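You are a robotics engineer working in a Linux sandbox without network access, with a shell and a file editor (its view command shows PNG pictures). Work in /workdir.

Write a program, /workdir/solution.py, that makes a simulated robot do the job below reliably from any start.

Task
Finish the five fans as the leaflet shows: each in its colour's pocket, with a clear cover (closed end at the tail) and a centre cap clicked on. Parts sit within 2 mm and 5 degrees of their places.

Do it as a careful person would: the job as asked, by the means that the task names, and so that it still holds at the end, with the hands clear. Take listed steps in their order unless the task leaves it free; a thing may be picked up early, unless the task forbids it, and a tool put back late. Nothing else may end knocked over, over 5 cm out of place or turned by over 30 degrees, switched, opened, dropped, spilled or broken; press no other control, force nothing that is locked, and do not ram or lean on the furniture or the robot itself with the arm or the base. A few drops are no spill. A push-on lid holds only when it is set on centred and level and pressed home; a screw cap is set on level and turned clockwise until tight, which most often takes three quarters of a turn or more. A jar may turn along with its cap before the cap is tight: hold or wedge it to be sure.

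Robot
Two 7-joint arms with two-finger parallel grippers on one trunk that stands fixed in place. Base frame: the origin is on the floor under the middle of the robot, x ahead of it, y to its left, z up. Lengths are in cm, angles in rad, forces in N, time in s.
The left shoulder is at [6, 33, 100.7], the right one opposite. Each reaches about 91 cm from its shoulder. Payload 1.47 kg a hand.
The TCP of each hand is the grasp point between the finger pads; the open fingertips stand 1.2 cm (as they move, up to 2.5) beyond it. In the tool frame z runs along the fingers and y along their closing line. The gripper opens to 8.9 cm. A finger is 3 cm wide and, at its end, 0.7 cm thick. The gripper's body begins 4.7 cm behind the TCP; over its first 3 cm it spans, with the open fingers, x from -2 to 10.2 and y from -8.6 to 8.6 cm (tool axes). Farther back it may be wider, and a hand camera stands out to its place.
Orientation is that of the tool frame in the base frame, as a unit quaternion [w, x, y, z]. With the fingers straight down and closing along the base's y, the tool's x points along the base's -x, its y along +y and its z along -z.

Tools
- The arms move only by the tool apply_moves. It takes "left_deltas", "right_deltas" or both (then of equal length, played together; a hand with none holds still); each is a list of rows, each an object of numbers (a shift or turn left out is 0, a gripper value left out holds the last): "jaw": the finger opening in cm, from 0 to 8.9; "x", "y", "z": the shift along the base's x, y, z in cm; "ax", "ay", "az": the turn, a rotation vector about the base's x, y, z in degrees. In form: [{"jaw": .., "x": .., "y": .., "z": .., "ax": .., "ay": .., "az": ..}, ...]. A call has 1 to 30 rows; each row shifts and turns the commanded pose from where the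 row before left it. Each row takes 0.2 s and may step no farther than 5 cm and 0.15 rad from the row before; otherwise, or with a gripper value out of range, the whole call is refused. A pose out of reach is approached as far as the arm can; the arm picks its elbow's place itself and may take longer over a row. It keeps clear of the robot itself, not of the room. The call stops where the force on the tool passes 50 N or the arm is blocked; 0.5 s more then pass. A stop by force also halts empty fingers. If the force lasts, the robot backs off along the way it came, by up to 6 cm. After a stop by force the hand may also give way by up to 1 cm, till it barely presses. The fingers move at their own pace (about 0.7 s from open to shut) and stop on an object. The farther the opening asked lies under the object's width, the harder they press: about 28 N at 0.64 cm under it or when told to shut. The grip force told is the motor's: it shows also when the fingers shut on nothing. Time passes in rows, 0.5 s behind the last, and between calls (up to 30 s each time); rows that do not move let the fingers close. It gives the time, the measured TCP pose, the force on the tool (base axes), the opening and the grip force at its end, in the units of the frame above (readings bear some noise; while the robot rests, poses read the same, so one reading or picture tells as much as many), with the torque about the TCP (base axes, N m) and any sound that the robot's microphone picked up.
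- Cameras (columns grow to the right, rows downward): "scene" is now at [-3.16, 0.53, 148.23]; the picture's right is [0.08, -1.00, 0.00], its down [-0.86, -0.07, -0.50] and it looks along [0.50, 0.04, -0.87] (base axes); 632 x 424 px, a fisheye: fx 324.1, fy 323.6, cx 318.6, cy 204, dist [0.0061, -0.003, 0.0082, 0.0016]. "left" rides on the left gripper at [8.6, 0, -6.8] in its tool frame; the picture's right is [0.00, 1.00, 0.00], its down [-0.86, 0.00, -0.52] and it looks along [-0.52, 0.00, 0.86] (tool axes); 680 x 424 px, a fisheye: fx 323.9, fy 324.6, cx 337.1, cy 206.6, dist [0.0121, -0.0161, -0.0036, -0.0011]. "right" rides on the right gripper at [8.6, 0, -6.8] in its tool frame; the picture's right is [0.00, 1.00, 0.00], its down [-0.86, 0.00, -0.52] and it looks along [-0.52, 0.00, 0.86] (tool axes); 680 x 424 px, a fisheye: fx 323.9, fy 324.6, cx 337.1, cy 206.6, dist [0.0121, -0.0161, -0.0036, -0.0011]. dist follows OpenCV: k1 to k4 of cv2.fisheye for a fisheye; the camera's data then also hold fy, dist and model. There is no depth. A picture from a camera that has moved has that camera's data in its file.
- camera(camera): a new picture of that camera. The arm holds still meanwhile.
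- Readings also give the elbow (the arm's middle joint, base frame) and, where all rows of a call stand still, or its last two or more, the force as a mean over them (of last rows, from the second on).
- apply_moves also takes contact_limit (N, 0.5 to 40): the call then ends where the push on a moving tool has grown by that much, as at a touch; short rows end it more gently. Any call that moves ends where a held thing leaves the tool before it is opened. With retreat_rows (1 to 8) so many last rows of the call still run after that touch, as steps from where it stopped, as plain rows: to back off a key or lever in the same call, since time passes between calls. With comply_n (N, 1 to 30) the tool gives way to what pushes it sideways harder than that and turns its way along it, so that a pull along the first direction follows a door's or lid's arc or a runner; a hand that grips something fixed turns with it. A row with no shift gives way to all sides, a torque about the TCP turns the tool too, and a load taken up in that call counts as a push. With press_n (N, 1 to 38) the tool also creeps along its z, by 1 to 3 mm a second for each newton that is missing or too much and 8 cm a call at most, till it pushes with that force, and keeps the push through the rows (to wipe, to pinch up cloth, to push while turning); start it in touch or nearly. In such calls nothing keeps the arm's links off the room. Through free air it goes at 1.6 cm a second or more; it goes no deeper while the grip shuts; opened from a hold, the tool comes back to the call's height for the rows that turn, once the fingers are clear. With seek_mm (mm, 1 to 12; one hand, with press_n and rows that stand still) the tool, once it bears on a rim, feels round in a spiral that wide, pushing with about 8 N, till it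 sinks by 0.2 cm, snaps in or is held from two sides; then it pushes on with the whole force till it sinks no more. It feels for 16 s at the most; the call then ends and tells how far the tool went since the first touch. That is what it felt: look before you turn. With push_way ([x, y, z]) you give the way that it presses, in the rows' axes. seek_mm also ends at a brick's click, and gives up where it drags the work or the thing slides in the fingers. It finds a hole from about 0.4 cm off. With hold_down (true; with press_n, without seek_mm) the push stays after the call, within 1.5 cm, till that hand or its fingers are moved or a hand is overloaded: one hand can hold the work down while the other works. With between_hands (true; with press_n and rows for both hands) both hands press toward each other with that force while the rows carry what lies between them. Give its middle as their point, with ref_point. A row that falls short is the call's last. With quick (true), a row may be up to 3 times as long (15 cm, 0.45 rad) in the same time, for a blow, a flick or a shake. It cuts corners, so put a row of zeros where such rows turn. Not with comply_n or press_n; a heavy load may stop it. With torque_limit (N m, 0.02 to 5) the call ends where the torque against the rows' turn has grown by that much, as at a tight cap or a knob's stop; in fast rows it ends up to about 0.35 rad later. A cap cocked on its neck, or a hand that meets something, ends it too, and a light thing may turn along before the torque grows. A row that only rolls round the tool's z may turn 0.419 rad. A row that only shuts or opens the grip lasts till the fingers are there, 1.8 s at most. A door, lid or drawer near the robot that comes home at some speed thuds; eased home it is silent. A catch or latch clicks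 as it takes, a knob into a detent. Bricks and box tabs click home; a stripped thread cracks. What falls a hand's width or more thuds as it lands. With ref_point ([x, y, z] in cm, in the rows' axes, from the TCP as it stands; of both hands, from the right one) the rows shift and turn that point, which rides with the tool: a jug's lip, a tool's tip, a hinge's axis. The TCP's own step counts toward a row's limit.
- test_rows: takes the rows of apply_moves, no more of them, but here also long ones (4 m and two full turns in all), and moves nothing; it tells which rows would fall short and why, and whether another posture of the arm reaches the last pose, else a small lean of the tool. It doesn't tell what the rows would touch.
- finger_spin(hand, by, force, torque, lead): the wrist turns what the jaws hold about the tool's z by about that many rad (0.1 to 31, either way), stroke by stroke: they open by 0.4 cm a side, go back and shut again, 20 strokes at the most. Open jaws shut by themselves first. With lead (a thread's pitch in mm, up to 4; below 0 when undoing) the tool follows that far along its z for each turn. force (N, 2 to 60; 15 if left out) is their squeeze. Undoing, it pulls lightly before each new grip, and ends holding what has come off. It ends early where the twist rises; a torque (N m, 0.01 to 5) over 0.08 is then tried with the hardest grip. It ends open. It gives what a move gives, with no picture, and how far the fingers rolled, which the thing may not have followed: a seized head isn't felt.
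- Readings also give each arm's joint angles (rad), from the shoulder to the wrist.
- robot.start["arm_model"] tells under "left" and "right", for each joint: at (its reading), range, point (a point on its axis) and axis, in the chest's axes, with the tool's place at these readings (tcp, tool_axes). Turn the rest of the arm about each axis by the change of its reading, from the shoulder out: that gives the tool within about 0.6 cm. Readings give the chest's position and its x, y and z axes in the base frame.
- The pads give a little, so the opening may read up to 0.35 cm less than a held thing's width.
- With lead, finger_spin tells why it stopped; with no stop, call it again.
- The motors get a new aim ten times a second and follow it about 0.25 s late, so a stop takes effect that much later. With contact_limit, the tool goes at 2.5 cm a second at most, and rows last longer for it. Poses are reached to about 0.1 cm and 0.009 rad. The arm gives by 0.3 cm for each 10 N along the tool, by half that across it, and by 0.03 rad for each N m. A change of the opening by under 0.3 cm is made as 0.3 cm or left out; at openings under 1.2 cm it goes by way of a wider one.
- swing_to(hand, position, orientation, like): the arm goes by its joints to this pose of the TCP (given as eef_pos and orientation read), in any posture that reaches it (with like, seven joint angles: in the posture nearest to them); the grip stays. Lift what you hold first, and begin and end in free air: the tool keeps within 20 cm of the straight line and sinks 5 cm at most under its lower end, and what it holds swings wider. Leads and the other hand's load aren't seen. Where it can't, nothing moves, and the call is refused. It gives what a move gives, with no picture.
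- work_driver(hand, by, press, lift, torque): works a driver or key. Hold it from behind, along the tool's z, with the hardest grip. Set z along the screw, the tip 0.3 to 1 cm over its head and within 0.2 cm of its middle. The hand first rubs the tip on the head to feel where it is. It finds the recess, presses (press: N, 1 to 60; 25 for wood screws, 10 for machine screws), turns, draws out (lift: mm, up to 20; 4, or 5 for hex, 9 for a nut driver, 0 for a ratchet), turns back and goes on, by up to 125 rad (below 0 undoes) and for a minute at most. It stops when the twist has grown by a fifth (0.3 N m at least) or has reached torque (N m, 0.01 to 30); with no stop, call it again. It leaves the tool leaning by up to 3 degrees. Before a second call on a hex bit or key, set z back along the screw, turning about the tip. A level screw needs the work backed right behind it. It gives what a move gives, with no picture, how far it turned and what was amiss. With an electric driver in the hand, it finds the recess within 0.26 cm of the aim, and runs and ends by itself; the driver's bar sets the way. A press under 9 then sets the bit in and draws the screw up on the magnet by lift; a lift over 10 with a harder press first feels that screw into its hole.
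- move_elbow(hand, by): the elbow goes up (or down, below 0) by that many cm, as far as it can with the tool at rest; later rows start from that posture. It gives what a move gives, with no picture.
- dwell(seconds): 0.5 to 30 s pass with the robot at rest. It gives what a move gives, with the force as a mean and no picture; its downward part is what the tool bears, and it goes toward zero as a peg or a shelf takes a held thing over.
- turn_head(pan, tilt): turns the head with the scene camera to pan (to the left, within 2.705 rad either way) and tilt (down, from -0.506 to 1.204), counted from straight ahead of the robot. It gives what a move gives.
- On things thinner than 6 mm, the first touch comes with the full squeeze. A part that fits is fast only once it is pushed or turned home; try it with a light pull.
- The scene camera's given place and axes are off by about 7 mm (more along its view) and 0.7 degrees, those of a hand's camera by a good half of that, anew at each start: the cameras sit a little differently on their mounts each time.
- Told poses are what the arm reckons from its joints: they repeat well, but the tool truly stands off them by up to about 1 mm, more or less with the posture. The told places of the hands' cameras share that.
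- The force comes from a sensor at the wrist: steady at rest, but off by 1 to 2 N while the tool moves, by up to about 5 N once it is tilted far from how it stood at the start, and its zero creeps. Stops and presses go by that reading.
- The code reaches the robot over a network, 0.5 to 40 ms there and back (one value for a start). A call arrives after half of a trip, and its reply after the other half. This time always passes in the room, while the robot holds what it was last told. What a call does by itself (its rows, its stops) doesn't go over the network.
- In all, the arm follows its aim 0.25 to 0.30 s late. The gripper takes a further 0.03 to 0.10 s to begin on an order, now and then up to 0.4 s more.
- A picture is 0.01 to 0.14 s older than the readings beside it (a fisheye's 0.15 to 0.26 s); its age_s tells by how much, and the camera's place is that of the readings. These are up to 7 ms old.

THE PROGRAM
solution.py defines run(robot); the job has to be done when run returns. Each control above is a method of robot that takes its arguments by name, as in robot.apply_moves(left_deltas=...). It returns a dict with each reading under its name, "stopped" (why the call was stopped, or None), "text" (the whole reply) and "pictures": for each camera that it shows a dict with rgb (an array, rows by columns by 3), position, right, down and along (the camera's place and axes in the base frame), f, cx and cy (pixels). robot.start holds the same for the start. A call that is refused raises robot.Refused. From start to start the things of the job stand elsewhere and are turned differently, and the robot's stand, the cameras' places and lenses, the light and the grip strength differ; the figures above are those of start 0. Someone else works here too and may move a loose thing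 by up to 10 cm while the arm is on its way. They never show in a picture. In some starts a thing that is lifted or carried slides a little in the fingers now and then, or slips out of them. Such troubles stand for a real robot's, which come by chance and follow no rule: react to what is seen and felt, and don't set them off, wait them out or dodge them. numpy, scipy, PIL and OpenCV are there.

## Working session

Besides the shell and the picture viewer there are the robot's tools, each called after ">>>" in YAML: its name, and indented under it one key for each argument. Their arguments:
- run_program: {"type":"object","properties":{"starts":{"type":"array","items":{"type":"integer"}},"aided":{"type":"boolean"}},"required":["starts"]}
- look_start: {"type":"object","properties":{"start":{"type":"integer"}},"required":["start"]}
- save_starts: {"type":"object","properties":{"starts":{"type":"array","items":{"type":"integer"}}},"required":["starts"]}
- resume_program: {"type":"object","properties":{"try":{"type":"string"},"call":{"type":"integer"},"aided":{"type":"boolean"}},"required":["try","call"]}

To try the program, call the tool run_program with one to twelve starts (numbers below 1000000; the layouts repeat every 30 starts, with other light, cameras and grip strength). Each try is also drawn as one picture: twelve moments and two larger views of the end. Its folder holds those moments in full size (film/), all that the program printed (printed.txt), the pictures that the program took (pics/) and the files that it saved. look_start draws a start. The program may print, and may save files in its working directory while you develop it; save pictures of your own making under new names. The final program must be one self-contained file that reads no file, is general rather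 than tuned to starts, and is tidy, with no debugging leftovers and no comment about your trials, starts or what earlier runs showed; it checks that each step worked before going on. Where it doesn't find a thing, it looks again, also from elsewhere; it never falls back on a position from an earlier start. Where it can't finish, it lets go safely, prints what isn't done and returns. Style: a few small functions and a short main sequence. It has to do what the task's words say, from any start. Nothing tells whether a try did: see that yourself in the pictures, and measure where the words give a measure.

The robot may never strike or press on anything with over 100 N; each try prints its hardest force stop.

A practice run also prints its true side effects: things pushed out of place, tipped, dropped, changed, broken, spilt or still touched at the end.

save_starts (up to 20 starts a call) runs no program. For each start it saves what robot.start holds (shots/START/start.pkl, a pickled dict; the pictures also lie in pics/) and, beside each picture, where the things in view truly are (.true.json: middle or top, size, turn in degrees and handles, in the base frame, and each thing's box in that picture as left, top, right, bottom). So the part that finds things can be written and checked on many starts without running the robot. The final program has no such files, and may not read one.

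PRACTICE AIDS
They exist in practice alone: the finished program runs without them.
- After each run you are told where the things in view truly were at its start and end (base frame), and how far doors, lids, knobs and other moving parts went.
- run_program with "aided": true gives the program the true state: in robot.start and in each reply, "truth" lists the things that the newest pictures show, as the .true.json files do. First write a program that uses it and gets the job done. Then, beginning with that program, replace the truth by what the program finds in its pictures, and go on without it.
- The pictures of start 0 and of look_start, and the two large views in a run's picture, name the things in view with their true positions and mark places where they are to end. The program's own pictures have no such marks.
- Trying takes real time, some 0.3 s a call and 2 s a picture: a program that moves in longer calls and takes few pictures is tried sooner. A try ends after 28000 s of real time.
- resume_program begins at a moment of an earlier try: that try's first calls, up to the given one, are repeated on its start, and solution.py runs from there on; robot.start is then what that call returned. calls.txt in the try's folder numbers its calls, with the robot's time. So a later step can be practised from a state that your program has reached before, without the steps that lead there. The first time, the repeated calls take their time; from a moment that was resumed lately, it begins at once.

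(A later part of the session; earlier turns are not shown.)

```bash
cd /workdir && cat src/e_plan.py src/f_skill.py src/z_debug.py
```

```text
# ---------------------------------------------------------------- choosing a grip

HOVER = {FAN: 7.0, COVER: 3.5, CAP: 3.5}    # how far above its grip the hand stops to look


@dataclass(eq=False)
class Grip:
    hold: np.ndarray        # the tool's pose in the part's frame once the fingers have closed
    approach: np.ndarray    # the same before that; the closing fingers line a skew part up
    width: float
    opening: float
    points: np.ndarray      # the room that the open and the closed hand need, in the tool frame
    cost: float
    fine: bool              # good enough to put the part in its place with


def make_grip(width, low, contact, along, yaw, tilt, skew=0, roll=0, cost=0.0, play=1.4):
    """A grip with the fingers' lowest corner at height low, and the pads centred contact above that."""
    lean, slant, tip = np.radians([tilt, abs(skew), abs(roll)])
    back = -contact * np.tan(lean)
    front = min(contact / max(np.tan(lean), 1e-6), 3 / np.cos(lean) + back)
    hand = pose(yaw=yaw) @ pose(-(back + front) / 2, 0, low, pitch=-tilt) @ DOWNWARD @ pose(1.5, 0, -TIP)
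    opening = min(8.9, (width + 3 * np.sin(slant)) / np.cos(slant) + play)
    approach = pose(along, 0, np.sin(tip) * (opening / 2 + 0.7), skew, 0, roll) @ hand
    return Grip(pose(along) @ hand, approach, width, opening, np.vstack([hand_points(opening), hand_points(width)]),
                cost + abs(tilt - 10) / 30 + abs(skew) / 12 + abs(roll) / 3 + 1.4 - play, cost == yaw == skew == roll == 0 and tilt <= 30)


def fouls_head(grip):
    """Whether a hand at a fan's handle would meet its head."""
    x, y, z = np.vstack([apply(tool, grip.points) for tool in (grip.hold, grip.approach)]).T
    return np.any((np.hypot(x, y) < 2.9) & (z < 7.2))


@lru_cache
def grips(kind):
    tilts = (0, 10, 20, 30, 40, 50, 57)
    if kind is CAP:
        return [make_grip(2.4, 0.2, 0.5, 0, 0, tilt, play=play) for tilt in tilts for play in (1.4, 0.7)]
    if kind is COVER:
        return [make_grip(3.2, 0.22, 0.55, *angles, cost=abs(angles[0]) / 4, play=play) for *angles, play
                in product((0, -2, 2), (0, 180), tilts, (0, -15, 15, -30, 30, -42, 42), (0, -5, 5), (1.4, 0.7))]
    at_handle = [make_grip(2.7, 1.0, 1.5, *angles, cost=abs(angles[0] + 5.5) / 4)
                 for angles in product((-5.5, -7.5, -9.5), (0, 180), tilts, (0, -15, 15, -30, 30))]
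    at_head = [make_grip(5.1, 3.7, 1.7, 0, yaw, tilt, cost=1.5) for yaw, tilt in product(range(0, 360, 10), tilts)]
    return [grip for grip in at_handle if not fouls_head(grip)] + at_head


def options(bench, arm, part, place, choices):
    """The grips that work with the part at this place, as {grip: (cost, the part's pose)}; a cap may be turned."""
    turns = np.array([pose(yaw=yaw) for yaw in range(0, 360, 5 if part.kind is CAP else 360)])
    pairs = list(product(choices, place @ turns))
    if not pairs:
        return {}
    tools = np.array([frame @ (grip.approach if place is part.pose else grip.hold) for grip, frame in pairs])
    costs = np.array([grip.cost for grip, _ in pairs]) + 0.002 * np.abs(bearing(tools[:, :, 0].T))
    points = np.array([grip.points for grip, _ in pairs])
    for margin, penalty in (0.1, np.inf), (0.35, 1.0), (0.8, 0.3):
        costs[depth_in(bench.relief(margin, part), tools, points) > -0.08] += penalty
    wrist = norm(tools[:, :2, 3] - 22 * tools[:, :2, 2] - arm.shoulder[:2], axis=1)
    left = np.isfinite(costs) & (wrist < 74) & (wrist > (0 if place is part.pose else 25))
    costs[~left] = np.inf
    if left.any():
        costs[left] += np.maximum(arm.strain(tools[left]), arm.strain(raised(tools[left], 3.0)))
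    return {pairs[k][0]: (costs[k], pairs[k][1]) for k in np.argsort(-costs) if np.isfinite(costs[k])}


@dataclass
class Move:
    arm: Arm
    grip: Grip
    source: np.ndarray
    target: np.ndarray


def best_move(bench, part, source, target, choices):
    """The cheapest way for one hand to take the part from source to target; choices are grips by arm."""
    moves = []
    for arm, offered in choices.items():
        ends = options(bench, arm, part, target, offered)
        for grip, (cost, start) in options(bench, arm, part, source, list(ends)).items():
            moves.append((cost + 2 * ends[grip][0], Move(arm, grip, start, ends[grip][1])))
    for _, move in sorted(moves, key=lambda move: move[0])[:4]:
        arm, start, hold = move.arm, move.source @ move.grip.approach, move.grip.hold
        if (route(bench, arm, start, above(move.target, part.kind) @ hold, part, hold)
                and route(bench, arm, arm.home, raised(start, HOVER[part.kind]))):
            return move
    return None


def free_spots(bench, part, source, target):
    """Free places for the part on the table in front of the fixture, those nearest to its way first."""
    middle = pose(x=4.7 if part.kind is FAN else 0.0)
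    yaws = [0] if part.kind is CAP else [0, -45, 45, -90, 90, -135, 135, 180]
    spots = [(bench.fixture @ pose(x, y, TABLE - bench.fixture[2, 3], yaw) @ middle, abs(yaw))
             for x, y, yaw in product((-31, -26, -21, -12, -3), range(-48, 49, 8), yaws)]
    relief, outline = bench.relief(2.5, part), underside(part.kind)
    spots = [(apart(spot, source) + apart(spot, target) + yaw / 6, spot) for spot, yaw in spots
             if relief(apply(spot, outline)).max() == TABLE]
    return [spot for _, spot in sorted(spots, key=lambda spot: spot[0])]


def plan(bench, part, pockets):
    """The part's next move and the pocket where it ends, or None for a stop on the way to change grips."""
    fine = {arm: [grip for grip in grips(part.kind) if grip.fine] for arm in bench.arms}
    for pocket in pockets:
        move = best_move(bench, part, part.pose, bench.seat(part.kind, pocket), fine)
        if move:
            return move, pocket
    seat, fetching = bench.seat(part.kind, pockets[0]), {}
    for arm in bench.arms:
        possible = options(bench, arm, part, part.pose, grips(part.kind))
        fetching[arm] = sorted(possible, key=lambda grip: possible[grip][0])[:8]
    for spot in free_spots(bench, part, part.pose, seat)[:80]:
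        move = best_move(bench, part, part.pose, spot, fetching)
        if move and best_move(bench, part, spot, seat, fine):
            return move, None
    raise Setback(f"no hand can fetch the {part.kind.name} at {part.pose[:2, 3].round()}")


# ---------------------------------------------------------------- handling the parts

def take(bench, part, move):
    """Pick a part up; it is looked at from above and once more between the open fingers."""
    arm, grip, part.pose = move.arm, move.grip, move.source
    use(bench, arm)
    travel(bench, arm, raised(part.pose @ grip.approach, HOVER[part.kind]))
    arm.set_jaw(grip.opening)
    spread = (0.5, 0.5, 0.06, 0.01 if part.kind is CAP else 3.0, 0.2, 0.2)
    for _ in range(2):
        part.pose = refit([arm.look()], part.kind, part.pose, spread, 0.5)
        short = arm.shift(part.pose @ grip.approach, 0.5, contact_limit=4)
        note("down", short)  #D
        if short > 0.4:
            raise Setback(f"the fingers met something beside the {part.kind.name}")
    along, _, up = offset(arm.tool @ inv(grip.approach), part.pose)[:3]
    arm.set_jaw(grip.width - 0.9)
    note("closed", arm.jaw, along, up)  #D
    if not grip.width - 0.5 < arm.jaw < max(grip.width + 0.5, grip.opening - 1.0):
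        raise Setback(f"the fingers did not close on the {part.kind.name}")
    bench.loose.remove(part)
    arm.load, arm.hold, arm.span = part, pose(-along, 0, -up) @ grip.hold, min(arm.jaw, grip.width)


def release(arm):
    """Open the fingers and rise; returns the part that was held."""
    part, arm.load = arm.load, None
    arm.set_jaw(min(8.9, arm.jaw + 1.3))
    arm.shift(raised(arm.tool, 3.0))
    return part


def set_down(bench, arm, spot):
    """Lower the held part onto a free spot of the table till it touches."""
    travel(bench, arm, above(spot, arm.load.kind) @ arm.hold)
    arm.shift(raised(spot, -0.5) @ arm.hold, 0.15, contact_limit=5)
    part = release(arm)
    part.pose = spot
    bench.loose.append(part)


def check_hold(arm, view):
    """Measure how the part lies in the fingers."""
    spread = (0.4, 0.15, 0.2, 1.0, 2.0, 0.3) if arm.load.kind is FAN else (0.4, 0.15, 0.05, 1.0, 0.4, 0.3)
    arm.hold = inv(refit([view], arm.load.kind, arm.load.pose, spread, 0.5)) @ arm.tool


def lower_in(arm, place, top, bottom, asides):
    """Lower the held part from top to bottom over its place; where it lands on a rim, try a little aside."""
    for aside in asides:
        goal = place @ pose(*aside) @ arm.hold
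        arm.shift(raised(goal, top), 0.3)
        short = arm.shift(raised(goal, bottom), 0.08, contact_limit=4)
        note("lower", aside, short, offset(goal, arm.tool) * (1, -1, -1, -1, -1, 1))  #D
        if short < 0.28 or arm.snapped:
            return pose(*aside)
        arm.shift(raised(arm.tool, top - bottom - short))
    raise Setback(f"the {arm.load.kind.name} does not go in")


def press(arm, forces):
    for force in forces:
        if not arm.snapped:
            arm.rows([{}] * 6, press_n=force, push_way=[0, 0, -1])
            note("press", force, arm.snapped, arm.tool[:3, 3])  #D


def click_on(arm, top):
    """Press the held part till it clicks: as it is held, and if that is not enough with the shut fingertips."""
    press(arm, [15])
    part = release(arm)
    if not arm.snapped:
        arm.set_jaw(0.0)
        lowest_edge = apply(arm.tool, np.array([[-1.5 * np.sign(arm.tool[2, 0].round(1)), 0.0, TIP]]))[0]
        touching = pose(*(top[:3, 3] - lowest_edge)) @ arm.tool
        arm.shift(raised(touching, 1.0), 0.5)
        arm.shift(raised(touching, -0.2), 0.1, contact_limit=4)
        note("touch", offset(touching, arm.tool))  #D
        press(arm, [22, 30, 38, 38])
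        arm.shift(raised(arm.tool, 3.0))
    if not arm.snapped:
        raise Setback(f"the {part.kind.name} did not click")


def sight_fan(bench, view, pocket):
    """Where this view shows a seated fan, so that the errors of arm and camera cancel out."""
    return refit([view], FAN_HEAD, bench.seat(FAN, pocket), (0.3, 0.3, 0.1, 0.01, 0.05, 0.05), 0.4)


def seat_fan(bench, arm, pocket, target):
    """Lower the fan between the pocket's guides, feeling round if it lands on one."""
    travel(bench, arm, above(target, FAN) @ arm.hold)
    view = arm.look()
    check_hold(arm, view)
    seat = refit([view], FIXTURE, bench.fixture, (0.2, 0.2, 0.05, 0.1, 0.05, 0.05), 0.0) @ POCKETS[pocket]
    arm.shift(raised(seat, 1.3) @ arm.hold, 0.3, contact_limit=5)
    arm.shift(raised(seat, -0.3) @ arm.hold, 0.1, contact_limit=5)
    for _ in range(3):
        note("fan at", offset(seat, arm.load.pose))  #D
        if offset(seat, arm.load.pose)[2] > 0.25:
            arm.rows([{}] * 3, press_n=8, seek_mm=4, push_way=[0, 0, -1])
        else: break  #D
    if offset(seat, arm.load.pose)[2] > 0.25:
        raise Setback("the fan does not go into its pocket")
    release(arm)
    seen = refit([arm.look()], FAN, seat, (0.3, 0.3, 0.2, 2.0, 1.0, 1.0))
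    if np.any(np.abs(offset(seat, seen)) > (0.4, 0.4, 0.3, 2, 2, 2.5)):
        raise Setback("the fan does not sit in its pocket")


def click_cover(bench, arm, pocket, target):
    """Set the open end over the handle's walls, lay the cover down, slide it up to the head and press."""
    travel(bench, arm, above(target, COVER) @ pose(x=-1.5) @ arm.hold)
    view = arm.look()
    check_hold(arm, view)
    seat = sight_fan(bench, view, pocket) @ COVER.seat
    nose_down = pose(x=4.5) @ pose(pitch=4) @ pose(x=-4.8)
    aside = lower_in(arm, seat @ nose_down, 1.4, 0.25, [(0, y) for y in (0, 0.1, 0, -0.1, 0, 0.2, -0.2, 0.3, -0.3)])
    short = arm.shift(seat @ aside @ pose(x=-0.3, z=0.1) @ arm.hold, 0.08, contact_limit=4)
    note("level", short, offset(seat, arm.load.pose))  #D
    if short > 0.48:
        raise Setback("the cover does not lie down")
    arm.shift(seat @ aside @ pose(z=0.05) @ arm.hold, 0.08)
    click_on(arm, raised(seat, 1.4))


def click_cap(bench, arm, pocket, target):
    """Set the cap over the fan's hub and press."""
    travel(bench, arm, pose(x=-2.5) @ above(target, CAP) @ arm.hold)
    seat = frame_of(target[:3, :3], (sight_fan(bench, arm.look(), pocket) @ CAP.seat)[:3, 3])
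    arm.shift(raised(seat, 1.5) @ arm.hold)
    ring = [(0.3 * np.cos(a), 0.3 * np.sin(a)) for a in np.radians(range(0, 360, 60))]
    aside = lower_in(arm, seat, 1.0, 0.17, [(0, 0)] + ring)
    click_on(arm, raised(seat @ aside, 1.1))


def put_aside(bench, arm):
    """Set the held part down on the nearest free spot."""
    part, lifted = arm.load, raised(arm.hold, 0.5)
    grip = Grip(lifted, lifted, arm.jaw, arm.jaw, hand_points(arm.jaw + 1.3), 0.0, False)
    for start in arm.tool, arm.home:
        for spot in free_spots(bench, part, part.pose, part.pose)[:60]:
            for _, spot in options(bench, arm, part, spot, [grip]).values():
                if route(bench, arm, start, above(spot, part.kind) @ arm.hold, part, arm.hold):
                    return set_down(bench, arm, spot)
    raise Setback(f"there is no room to put the {part.kind.name} down")


def clear_hands(bench):
    """Bring both hands into a safe state: loads set down, fingers open and raised."""
    for arm in bench.arms:
        if arm.load:
            put_aside(bench, arm)
        elif arm.tool[2, 3] < TABLE + 14:
            arm.set_jaw(min(8.9, arm.jaw + 0.8))
            arm.shift(raised(arm.tool, TABLE + 14 - arm.tool[2, 3]))


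# ---------------------------------------------------------------- the job

def find_part(bench, kind, pockets):
    """The nearest loose part of this kind; the table is searched as long as any is missing."""
    for side in (0, 1, -1):
        if bench.lacks(kind):
            survey_side(bench, side)
    parts = [part for part in bench.loose if part.kind is kind and part.pocket in (None, *pockets)]
    if not parts:
        raise Setback(f"no {kind.name} is to be seen")
    return min(parts, key=lambda part: part.pose[0, 3])


def next_step(bench, kind, pockets):
    """Bring a loose part of this kind to its place, or nearer to it."""
    part = bench.busy = find_part(bench, kind, pockets)
    if kind is COVER:
        tell_ends(bench, part)
    move, pocket = plan(bench, part, pockets if part.pocket is None else [part.pocket])
    note("PLAN", kind.name, pocket, move.arm.name, offset(np.eye(4), move.source)[:4], "->", offset(np.eye(4), move.target)[:4], offset(np.eye(4), move.grip.approach @ DOWNWARD))  #D
    move.arm.snapped = False
    take(bench, part, move)
    if pocket is None:
        set_down(bench, move.arm, move.target)
    else:
        {FAN: seat_fan, COVER: click_cover, CAP: click_cap}[kind](bench, move.arm, pocket, move.target)
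        bench.placed[kind, pocket] = Thing(kind, bench.seat(kind, pocket))
        note("PLACED", kind.name, pocket)  #D
    bench.busy = None


def recover(bench):
    """Wind up a step that went wrong: let go, forget where its part was, and look for it anew."""
    clear_hands(bench)
    part, bench.busy, bench.disturbed = bench.busy, None, True
    if part:
        bench.loose = [thing for thing in bench.loose if thing is not part]
        survey(bench, [part.pose[:2, 3]])


def fill(bench, kind):
    """Put a part of this kind on every pocket; after a setback, let go, look again and go on."""
    setbacks = 0
    while pockets := [n for n in range(len(POCKETS)) if (kind, n) not in bench.placed]:
        try:
            if bench.busy:
                recover(bench)
            next_step(bench, kind, pockets)
        except Setback as setback:
            print(f"Setback: {setback}.")
            note("SETBACK", setback); dump()  #D
            setbacks += 1
            if setbacks > 8:
                raise Setback(f"{len(pockets)} {kind.name}s are not in place") from None


def run(robot):
    bench = Bench(robot)
    try:
        for arm in bench.arms:
            arm.go_home()
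        find_fixture(bench)
        find_furniture(bench, [view for arm in bench.arms for view in calibrate(bench, arm)])
        survey_side(bench, -1)
        survey_side(bench, 1)
        for kind in FAN, COVER, CAP:
            fill(bench, kind)
    except Setback as setback:
        print(f"Not finished: {setback}.")
    try:
        clear_hands(bench)
        for arm in bench.arms:
            travel(bench, arm, arm.home)
    except Setback as setback:
        print(f"The hands are not clear: {setback}.")


# ================= development hooks
import time as _time, pickle as _pickle, traceback as _tb
np.set_printoptions(precision=2, suppress=True, linewidth=200)
_S = dict(calls=0, t=0.0, truth=[], log=None, views=[], fits=[])
def _fmt(a): return "%.2f" % a if isinstance(a, (float, np.floating)) else str(np.round(a, 2).tolist()) if isinstance(a, np.ndarray) or (isinstance(a, tuple) and len(a) == 2) else str(a)
def note(*a):
    _S["log"].write("[%d %.0f] " % (_S["calls"], _S["t"]) + " ".join(map(_fmt, a)) + "\n"); _S["log"].flush()
def _tpose(t):
    k = FAN if "unfinished" in t["name"] else COVER if "cover" in t["name"] else CAP if "cap" in t["name"] else None
    T = pose(*t["centre"], t["yaw"] + 90) @ pose(z=-t["size"][2] / 2)
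    return k, (T @ pose(4.7) if k is FAN else T), t
def check(tag, kind, T, guess=None):
    odd = [(t["name"][-5:], t["centre"], t["yaw"], t["tilt"]) for t in _S["truth"] if t["tilt"] > 8 and _tpose(t)[0]]
    if odd and odd != _S.get("odd"): note("ODD", odd); _S["odd"] = odd
    c = [(tt, t) for k, tt, t in map(_tpose, _S["truth"]) if k and k.name == kind.name]
    s = ""
    if c:
        tt, t = min(c, key=lambda c: norm((c[0] - T)[:3, 3])); e = offset(T, tt)
        s = "true " + _fmt(e[:3 if kind is CAP else 4]) + (" tilt %s" % t["tilt"] if t["tilt"] else "")
    note(tag, kind.name, offset(np.eye(4), T) if guess is None else offset(guess, T), s)
    _S["fits"].append((_S["calls"], tag, kind.name, T, guess))
def dump():
    pass
class _Spy:
    def __init__(s, robot): s._r = robot; s.start = robot.start; s.Refused = robot.Refused
    def __getattr__(s, name):
        def call(**kw):
            r = getattr(s._r, name)(**kw); _S["calls"] += 1; _S["t"] = r.get("time", _S["t"])
            if name == "swing_to" and np.abs(np.array(r[kw["hand"] + "_joint angles"]) - kw["like"]).max() > 0.25: note("   >> unlike", np.array(kw["like"]), np.array(r[kw["hand"] + "_joint angles"]))
            if name == "camera": _S["truth"] = r.get("truth", [])
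            heard = [l for l in r["text"].split("\n") if l.startswith("heard")]
            if heard or (r.get("stopped") and "contact_limit" not in kw and "seek_mm" not in kw): note("   >>", name, r.get("stopped"), heard)
            return r
        return call
_look = Arm.look
def _spy_look(arm):
    v = _look(arm); _S["views"].append((_S["calls"], arm.name, arm.mount, arm.tool, arm.jaw, _S["truth"])); _S.setdefault("fix", {})[_S["calls"]] = arm.misreckoning(arm.joints[None])[0]; return v
Arm.look = _spy_look
_run = run
def run(robot):
    _S["log"] = open("notes.txt", "w"); t0 = _time.process_time(); w0 = _time.time()
    try: _run(_Spy(robot))
    except Exception: note(_tb.format_exc()); print("CRASH", _tb.format_exc()[-400:])
    note("cpu", _time.process_time() - t0, "wall", _time.time() - w0)
    _pickle.dump({k: _S[k] for k in ("views", "fits", "fix")}, open("dbg.pkl", "wb"))
```

```bash
cd /workdir && ls dev runs | head -100 && cat dev/rv.py dev/mkexp.sh dev/plantest.py dev/t9.py dev/slips.py
```

```text
dev:
ba.py
base.py
cam.py
collect010.py
diag.py
edge.py
fitfan.py
fitjig.py
fix0.pkl
grip.py
head.py
lay.py
mkexp.sh
mont.py
o1.py
o2.py
plantest.py
r1.py
rv.py
show.py
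slips.py
start0.pkl
t1.py
t2.py
t3.py
t4.py
t5.py
t6.py
t7.py
t8.py
t9.py
t_ik.py
tab.py
vis.py

runs:
002_start1
004_start0
005_start0
006_start0
007_start0
008_start0
009_start0
010_start1
010_start12
010_start15
010_start17
010_start20
010_start26
010_start28
010_start3
010_start7
010_start8
011_start0
012_start0
013_start0
014_start0
015_start0
016_start0
017_start0
018_start0
019_start0
019_start13
019_start3
019_start7
020_start7
021_start31
021_start37
021_start41
021_start56
022_start31
023_start31
023_start37
023_start40
023_start41
023_start46
023_start52
023_start54
023_start56
# load the views of a run: V[call] = View
import sys,pickle,json,glob,os
exec(open('/workdir/solution.py').read()); _S['log']=sys.stdout
from PIL import Image
def load(run):
    D=pickle.load(open(f'/workdir/runs/{run}/dbg.pkl','rb')); V={}; TR={}
    fs=sorted(f for f in glob.glob(f'/workdir/runs/{run}/pics/*.png') if 'scene' not in f and not os.path.basename(f).startswith('000'))
    assert len(fs)==len(D['views']),(len(fs),len(D['views']))
    class L(dict):
        def __missing__(s,c):
            f,(call,name,mount,tool,jaw,truth)=idx[c]
            p=json.load(open(f[:-4]+'.json')); p['rgb']=np.array(Image.open(f).convert('RGB')); v=View(p,mount,tool,jaw); v.tool=tool; v.truth=truth; v.file=f; v.fix=D.get('fix',{}).get(c,np.eye(4)); s[c]=v; return v
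    idx={r[0]:(f,r) for f,r in zip(fs,D['views'])}
    V=L(); V.calls=list(idx); return V,D['fits']
def draw(v,things=(),scale=1):
    im=cv2.resize(np.uint8(v.rgb)[...,::-1].copy(),None,fx=scale,fy=scale,interpolation=cv2.INTER_CUBIC)
    for k,T in things:
        for p in v.project(apply(T,k.edges(v.eye(T))[:,0])): cv2.circle(im,np.int32(np.round((p+.5)*scale-.5)).tolist(),1,(0,0,255),-1)
    return im
def mont(ims,path,cols=2):
    while len(ims)%cols: ims=ims+[ims[0]*0]
    cv2.imwrite(path,np.vstack([np.hstack(ims[i:i+cols]) for i in range(0,len(ims),cols)]))
#!/bin/bash
# usage: dev/mkexp.sh file.py : library + experiment (defines exp(robot))
cd /workdir; cat src/[a-y]_*.py $1 > /tmp/e.py; echo "run = exp" >> /tmp/e.py; cat /tmp/e.py src/z_debug.py > solution.py
python3 -c "import ast;ast.parse(open('solution.py').read())"
import sys,pickle,time; sys.path.insert(0,'dev')
exec(open('solution.py').read()); _S['log']=open('/dev/null','w')
from lay import layout
FY={}
class R: pass
def mkbench(s):
    r=R(); r.start=pickle.load(open(f'shots/{s}/start.pkl','rb')); b=Bench(r)
    v=View(r.start['pictures']['scene']); g=sweep([v],FIXTURE,(55,75,-15,20),PLATE,np.arange(-3,3.1,1.5),.3)[0]
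    x=63.3 if g[0,3]<65.8 else 68.3; y=round((g[1,3]-2)/5)*5+2; F=pose(x,y,75); b.fixture=F
    T=layout(s); tr=[t for t in T if 'tray' in t['name']]; lf=[t for t in T if 'finishing' in t['name']]
    if tr: tray=pose(*tr[0]['centre'][:2],74,tr[0]['yaw']+90)
    else: tray=fit([v],TRAY,sweep([v],TRAY,(x-12,x+12,y-45,y-25),74,np.arange(-6,6.1,1.5))[0],(1,1,.02,3,.02,.02),(3,2))[0]; tray=pose(x-2,y-32.2,74) if apart(tray,pose(x-2,y-32.2))<2.2 else tray
    leaf=pose(*lf[0]['centre'][:2],74,lf[0]['yaw']+90) if lf else F@pose(22.4,0,-1)
    b.furniture=[Thing(FIXTURE,F),Thing(NEIGHBOUR,F),Thing(LEAFLET,leaf),Thing(TRAY,tray)]
    for k,P,t in map(_tpose,T):
        if k and (k is not CAP or 'centre' in t['name']): b.loose.append(Thing(k,P))
    for a in b.arms: a.tool=a.home; a.joints=a.postures(a.tool[None])[0]
    return b
if __name__=='__main__':
  for s in map(int,sys.argv[1:]):
    b=mkbench(s); t0=time.time(); out=[]; rng=np.random.default_rng(s)
    fans=sorted([t for t in b.loose if t.kind is FAN],key=lambda t:-t.pose[0,3])
    for t,p in zip(fans,[0,2,4,3,1]): t.pocket=p
    for kind in FAN,COVER,CAP:
        for _ in range(12):
            parts=[p for p in b.loose if p.kind is kind]
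            if not parts: break
            pockets=[n for n in range(5) if (kind,n) not in b.placed and (kind is FAN or (FAN,n) in b.placed)]
            if not pockets: break
            part=min(parts,key=lambda p:p.pose[0,3])
            try: m,pk=plan(b,part,pockets if part.pocket is None else [part.pocket])
            except Setback as e: out.append('FAIL %s'%e); b.loose.remove(part); continue
            o=offset(np.eye(4),m.grip.approach@DOWNWARD); h=offset(np.eye(4),m.grip.hold@DOWNWARD); sk=offset(m.grip.hold@pose(),m.grip.approach)
            sk=offset(np.eye(4),m.grip.approach@inv(m.grip.hold))
            out.append(f"{m.arm.name[0].upper()}{'>' if pk is None else pk}t{-h[4]:.0f}"+(f"s{sk[3]:.0f}" if abs(sk[3])>1 else '')+(f"r{sk[5]:.0f}" if abs(sk[5])>1 else '')+('H' if m.grip.width>4 else ''))
            if not route(b,m.arm,m.arm.home,raised(m.source@m.grip.approach,7 if kind is FAN else 3.5)): out.append('NOROUTE')
            part.pose=m.target
            if pk is not None: b.loose.remove(part); b.placed[kind,pk]=part
        out.append('|')
    print(s,b.fixture[:2,3],' '.join(out),'%.0fs'%(time.time()-t0),flush=True)
src=open('/workdir/solution.py').read()
exec(open('dev/rv.py').read().replace("open('/workdir/solution.py').read()","src.replace('change) < 1.0)','change) < TOL)')"))
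out={}
for run in sys.argv[1:]:
    V,F=load(run)
    for kinds,first in(((FAN,),'fan'),((COVER,CAP),'cover')):
        c0=min(c for c,tag,k,T,g in F if k==first); vs=[V[c] for c in V.calls if c<=c0][-6:]
        for v in vs: v.frame=v.fix@v.frame
        for kind in kinds:
            seen={}
            for v in vs:
                for k,T,t in map(_tpose,v.truth):
                    if k is kind: seen[tuple(t['centre'])]=T
            seen=[T for T in seen.values() if T[1,3]<62]
            if not seen: continue
            m=np.mean([T[:2,3] for T in seen],0); area=[28,98,m[1]-20,m[1]+20]
            gs=sweep(vs,kind,area,74.2,{FAN: np.arange(0, 360, 4), COVER: np.arange(0, 180, 6), CAP: [0]}[kind])[:16]
            for TOL in(1.0,1.6):
                for T in seen: out.setdefault((kind.name,TOL,1),[]).append(fit(vs,kind,T)[1])
                for g in gs:
                    P,mm=max([fit(vs,kind,g,s) for s in(LYING,PROPPED)],key=lambda r:r[1])
                    if not any(apart(P,T)<1.5 and (kind is not FAN or P[:3,0]@T[:3,0]>.95) for T in seen): out.setdefault((kind.name,TOL,0),[]).append(mm)
for k in sorted(out): a=np.sort(out[k]); print(k,len(a),a[:6] if k[2] else a[::-1][:8])
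import sys,re,glob
for f in sorted(sum([glob.glob(f'/workdir/runs/{a}*/notes.txt') for a in sys.argv[1:]],[])):
    L=open(f).read().split('\n'); closed=plan=None
    for i,l in enumerate(L):
        if ' PLAN ' in l: plan=l
        if ' closed ' in l: closed=l
        if 'SETBACK the part slipped' in l:
            c0,t0=map(int,re.match(r'\[(\d+) (\d+)',closed).groups()); c1,t1=map(int,re.match(r'\[(\d+) (\d+)',l).groups())
            kind=plan.split()[3]; nxt=[]
            for m in L[i+1:]:
                if ' PLAN ' in m or 'SETBACK' in m: break
                if 'ODD' in m: nxt.append(m.split('] ',1)[1][:90])
                if 'found' in m and kind in m: nxt.append(' '.join(m.split()[3:8]))
            print(f.split('/')[-2],kind,'call',c1,'dt',t1-t0,'jaw',closed.split()[3],'from',re.search(r'\[[^\]]*\] ->',plan[12:]).group(0)[:16],'|',' ; '.join(nxt)[:200])
```

```bash
cd /workdir && ls runs/023_start37 && sed -n 1,200p runs/023_start37/notes.txt | cut -c1-200 | tail -120
```

```text
calls.txt
dbg.pkl
film
film.png
notes.txt
pics
printed.txt
solution.py
[204 282] fan at [-0.11, -0.28, -0.22, -1.13, 2.37, 0.43]
[208 286] refit 0.88 fan [0.07, -0.19, -0.08, -0.83, -0.15, 0.41] true [-0.01, 0.21, 0.02, -0.1]
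[208 286] PLACED fan 2
[208 286] SETBACK no hand can fetch the fan at [95. 34.]
[221 299] found 0.95 fan [94.96, 34.18, 73.97, -58.52, -0.11, 0.02] true [-0.23, -0.03, 0.03, -0.48]
[221 299] hue [0.0, 0.58, 0.43, 0.29, 0.26]
[221 299] PLAN fan None left [94.96, 34.18, 73.97, -58.52] -> [70.04, 34.01, 74.0, -0.04] [-8.13, -0.36, 3.79, 30.0, -50.0, -0.0]
[226 308] refit 0.98 fan [0.08, -0.17, -0.02, -0.35, 0.08, 0.02] true [-0.31, 0.14, 0.05, -0.13]
[227 311] down 0.06
[229 312] refit 0.94 fan [0.1, -0.05, -0.07, -0.05, 0.12, 0.04] true [-0.42, 0.19, 0.12, -0.08]
[230 313] down -0.04
[231 314] closed 2.72 -0.00 0.03
[241 332] PLAN fan 0 left [70.04, 34.01, 74.0, -0.04] -> [68.33, 17.02, 75.01, -0.04] [-5.72, 0.0, 3.77, 0.0, -10.0, -0.0]
[248 338] refit 0.98 fan [0.31, 0.36, -0.04, 0.54, 0.01, 0.0] true [-0.05, 0.21, 0.04, 0.5]
[249 342] down 0.01
[251 343] refit 0.76 fan [-0.0, -0.08, 0.0, -0.06, 0.03, -0.01] true [-0.05, 0.29, 0.04, 0.56]
[252 344] down -0.05
[253 345] closed 2.72 0.03 0.07
[259 351] refit 0.86 fan [-0.16, -0.07, 0.03, 0.53, 1.24, 0.01] true [0.12, 0.31, 0.06, 0.37]
[259 351] refit 0.38 fixture [-0.01, -0.1, -0.03, -0.03, -0.01, -0.0] 
[261 358] fan at [-0.09, -0.17, 0.29, 0.02, -0.01, -0.05]
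[262 376] fan at [-0.08, -0.29, 0.13, -0.06, -1.05, 1.68]
[266 379] ODD [('d fan', [63.5, 16.4, 78.7], -90.0, 11)]
[266 379] refit 0.18 fan [-0.12, 0.01, -0.14, 0.7, 1.34, -0.03] true [-0.02, -0.53, 0.46, -0.63] tilt 11
[266 379] SETBACK the fan is not where it should be
[268 382] by way of home [0.36, 0.35, -0.03, 1.91, -0.12, 0.71, 0.39]
[280 397] found 0.88 fan [68.31, 16.81, 75.01, 0.01, -0.1, 0.03] true [-0.01, 0.19, -0.01, -0.01]
[280 397] hue [0.0, 0.58, 0.43, 0.28, 0.26]
[280 397] PLAN fan 0 left [68.31, 16.81, 75.01, 0.01] -> [68.33, 17.02, 75.01, -0.04] [-5.72, 0.0, 3.77, 0.0, -10.0, -0.0]
[284 403] refit 0.91 fan [0.01, -0.0, -0.03, -0.42, 0.04, 0.02] true [-0.02, 0.2, 0.03, 0.41]
[285 407] down -0.04
[287 408] refit 0.75 fan [-0.05, -0.1, 0.01, -0.07, 0.03, -0.0] true [0.03, 0.3, 0.01, 0.48]
[288 409] down 0.02
[289 410] closed 2.72 0.05 -0.01
[293 412] refit 0.83 fan [-0.06, -0.11, 0.0, -0.13, 0.93, 0.02] true [0.09, 0.27, 0.03, 0.01]
[293 412] refit 0.37 fixture [-0.01, -0.07, -0.04, 0.03, -0.01, 0.01] 
[295 418] fan at [-0.05, -0.2, 0.54, -0.37, -0.09, -0.19]
[296 436] fan at [-0.0, -0.09, -0.15, 1.12, 0.71, 0.82]
[300 439] refit 0.86 fan [-0.05, -0.12, 0.02, 0.27, -0.05, 0.44] true [0.03, 0.25, 0.01, 0.74]
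[300 439] PLACED fan 0
[309 451] refit 1.00 cover [0.01, -0.02, 0.01, -0.04, 0.0, -0.01] true [-0.04, 0.01, -0.04, -0.0]
[309 451] wall 1 0.76 [18.76, 0.46, 18.41] 194.03 181.40 531.92 -0.04
[309 451] wall -1 0.77 [-18.93, 0.46, 18.31] 196.86 345.02 521.42 0.46
[309 451] ends cover [54.3, -28.06, 74.44, 93.0, -0.12, -0.02] true [-0.04, 0.01, -0.04, -0.0]
[309 451] PLAN cover 0 right [54.3, -28.06, 74.44, 93.0] -> [60.93, 17.02, 77.51, -0.04] [-0.12, 0.0, 3.13, -0.0, -20.0, -0.0]
[313 456] refit 0.74 cover [-0.07, -0.06, -0.03, -0.13, -0.07, 0.0] true [0.04, 0.06, -0.01, 0.13]
[314 459] down -0.00
[316 460] refit 1.00 cover [0.03, -0.0, 0.07, 0.13, -0.0, 0.0] true [0.01, 0.07, -0.08, 0.0]
[317 461] down -0.03
[318 462] closed 3.23 -0.03 0.03
[329 475] refit 0.95 cover [-0.03, -0.01, 0.02, -0.23, -0.02, 0.0] true [-0.03, 0.0, -0.13, 0.01]
[329 475] refit 0.98 fan [-0.07, 0.04, -0.08, -0.0, -0.0, -0.0] true [0.04, 0.03, 0.07, 1.04]
[331 480] lower [0, 0] 0.72 [0.31, 0.08, 0.92, -0.18, -0.12, -0.07]
[334 484] lower [0.0, 0.1] 0.66 [0.29, 0.05, 0.86, 0.06, -0.35, -0.15]
[337 489] lower [0, 0] 0.08 [0.19, 0.01, 0.29, -0.0, -0.35, 0.3]
[338 491] level 0.05 [-0.42, 0.05, 0.15, 0.15, 0.17, -0.06]
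[340 495]    >> apply_moves None ['heard: snap']
[340 495] press 15 True [60.88, 17.13, 80.65]
[342 498] PLACED cover 0
[350 506] refit 0.76 cover [0.01, -0.05, 0.02, -0.16, 0.0, -0.0] true [-0.04, 0.03, -0.03, 0.18]
[350 506] wall 1 0.76 [18.69, 0.48, 18.38] 192.11 189.90 570.43 -0.01
[350 506] wall -1 0.78 [-18.96, 0.42, 18.25] 185.75 374.21 552.99 0.51
[350 506] ends cover [60.33, -28.06, 74.43, 87.82, -0.05, 0.01] true [-0.04, 0.03, -0.03, 0.18]
[350 506] PLAN cover 1 right [60.33, -28.06, 74.43, 87.82] -> [60.93, 9.52, 77.51, -0.04] [-0.39, 0.0, 2.99, 0.0, -10.0, -0.0]
[354 510] refit 0.86 cover [-0.07, -0.01, -0.03, 0.13, -0.08, 0.0] true [0.03, 0.04, -0.0, 0.04]
[355 513] down 0.02
[357 514] refit 0.90 cover [0.01, 0.01, 0.02, 0.02, -0.07, 0.01] true [0.02, 0.03, -0.02, 0.03]
[358 514] down 0.03
[359 516] closed 3.23 0.07 -0.03
[368 526] refit 0.88 cover [0.08, 0.02, -0.04, 0.4, -0.26, -0.01] true [-0.09, -0.03, -0.38, -0.4] tilt 4
[368 526] refit 0.92 fan [0.04, 0.01, -0.06, 0.0, -0.0, 0.0] true [0.04, -0.02, 0.05, 0.04]
[370 532] lower [0, 0] 0.34 [0.07, 0.03, 0.59, 0.09, -0.58, 0.05]
[373 536] lower [0.0, 0.1] 0.36 [0.07, -0.02, 0.61, 0.09, -0.23, 0.04]
[376 541] lower [0, 0] 0.33 [0.08, 0.01, 0.58, -0.03, -0.11, 0.04]
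[379 546] lower [0.0, -0.1] 0.32 [0.1, 0.05, 0.56, -0.14, 0.12, 0.03]
[382 551] lower [0, 0] 0.27 [0.11, -0.0, 0.51, -0.14, 0.12, 0.03]
[383 554] level 0.52 [-0.26, -0.07, 0.6, 0.43, 1.59, 0.0]
[383 554] SETBACK the cover does not lie down
[401 578] found 0.86 cover [42.21, 9.93, 74.01, 179.48, 0.02, -0.01] true [0.01, -0.07, -0.01, 179.52]
[407 584] refit 0.97 cover [0.03, 0.02, 0.06, -0.15, 0.05, -0.03] true [-0.02, -0.09, -0.07, 179.67]
[407 584] wall -1 0.75 [-18.9, -0.13, 18.91] 220.61 170.86 537.13 -0.16
[407 584] ends cover [42.18, 9.91, 74.07, -0.67, -0.07, 0.04] true [0.02, 0.09, -0.07, -0.33]
[407 584] PLAN cover 1 right [42.18, 9.91, 74.07, -0.67] -> [60.93, 9.52, 77.51, -0.04] [-0.39, 0.0, 2.99, 0.0, -10.0, -0.0]
[413 594] refit 0.88 cover [0.05, 0.14, -0.04, 0.07, -0.09, 0.0] true [-0.03, -0.06, -0.03, -0.4]
[414 596] down 0.03
[416 597] refit 0.98 cover [-0.0, 0.0, -0.01, 0.03, -0.1, 0.0] true [-0.03, -0.06, -0.02, -0.43]
[417 598] down -0.04
[418 599] closed 3.23 -0.06 0.04
[423 603] refit 0.90 cover [-0.04, 0.02, -0.01, -0.14, -0.26, 0.01] true [0.01, 0.04, -0.06, 0.03] tilt 1
[423 603] refit 0.86 fan [0.07, -0.07, -0.08, -0.0, 0.0, 0.0] true [0.01, -0.05, 0.07, 0.04]
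[425 608] lower [0, 0] 0.02 [0.02, 0.04, 0.27, -0.23, 0.46, 0.32]
[426 611] level 0.14 [-0.22, 0.02, 0.24, 0.12, -0.25, -0.13]
[428 614] press 15 False [60.71, 9.55, 80.62]
[433 622] touch [-0.03, -0.11, 0.11, 0.0, 0.0, 0.0]
[434 624] press 22 False [62.05, 9.62, 81.38]
[435 626]    >> apply_moves None ['heard: snap']
[435 626] press 30 True [62.03, 9.6, 81.3]
[436 627] PLACED cover 1
[444 637] refit 1.00 cover [0.03, -0.01, 0.07, 0.03, -0.0, -0.01] true [-0.06, -0.0, -0.05, -0.05]
[444 637] wall 1 0.76 [18.75, 0.36, 18.24] 190.03 183.78 558.36 -0.02
[444 637] wall -1 0.77 [-18.87, 0.42, 18.25] 180.63 360.58 536.21 0.51
[444 637] ends cover [66.29, -28.04, 74.45, 91.05, 0.0, -0.0] true [-0.06, -0.0, -0.05, -0.05]
[444 637] PLAN cover 2 right [66.29, -28.04, 74.45, 91.05] -> [60.92, 2.02, 77.51, -0.04] [-0.39, 0.0, 2.99, 0.0, -10.0, -0.0]
[448 643] refit 0.88 cover [-0.07, -0.03, -0.04, -0.29, -0.09, -0.0] true [0.01, 0.02, -0.02, 0.23]
[449 645] down -0.04
[451 646] refit 0.88 cover [-0.02, -0.02, 0.01, 0.12, -0.08, -0.0] true [0.03, 0.05, -0.02, 0.11]
[452 647] down 0.01
[453 648] closed 3.23 0.03 -0.01
[462 660] refit 0.90 cover [-0.1, 0.01, -0.02, -0.13, -0.31, -0.0] true [0.0, 0.0, 0.01, -0.11]
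[462 660] refit 0.96 fan [0.07, -0.08, -0.07, 0.0, -0.0, 0.0] true [0.01, -0.02, 0.06, -0.96]
[464 665] lower [0, 0] -0.08 [0.01, 0.03, 0.17, -0.32, -0.04, -0.03]
[465 667] level 0.10 [-0.29, -0.03, 0.2, 0.24, 0.4, -0.15]
[467 670]    >> apply_moves None ['heard: snap']
[467 670] press 15 True [60.61, 2.01, 80.53]
[469 673] PLACED cover 2
[478 683] refit 0.91 cover [-0.05, 0.0, 0.05, 0.05, 0.0, 0.01] true [-0.01, 0.01, -0.06, -179.9]
[478 683] wall 1 0.78 [19.03, -0.32, 18.28] 186.92 374.30 546.53 0.52
[478 683] wall -1 0.76 [-21.53, -0.44, 22.12] 174.40 170.15 510.81 -0.01
[478 683] ends cover [72.29, -28.11, 74.46, 85.9, -0.16, -0.02] true [0.01, -0.01, -0.06, 0.1]
[478 683] PLAN cover 3 right [72.29, -28.11, 74.46, 85.9] -> [60.92, -5.48, 77.51, -0.04] [-0.39, 0.0, 2.99, 0.0, -10.0, -0.0]
```

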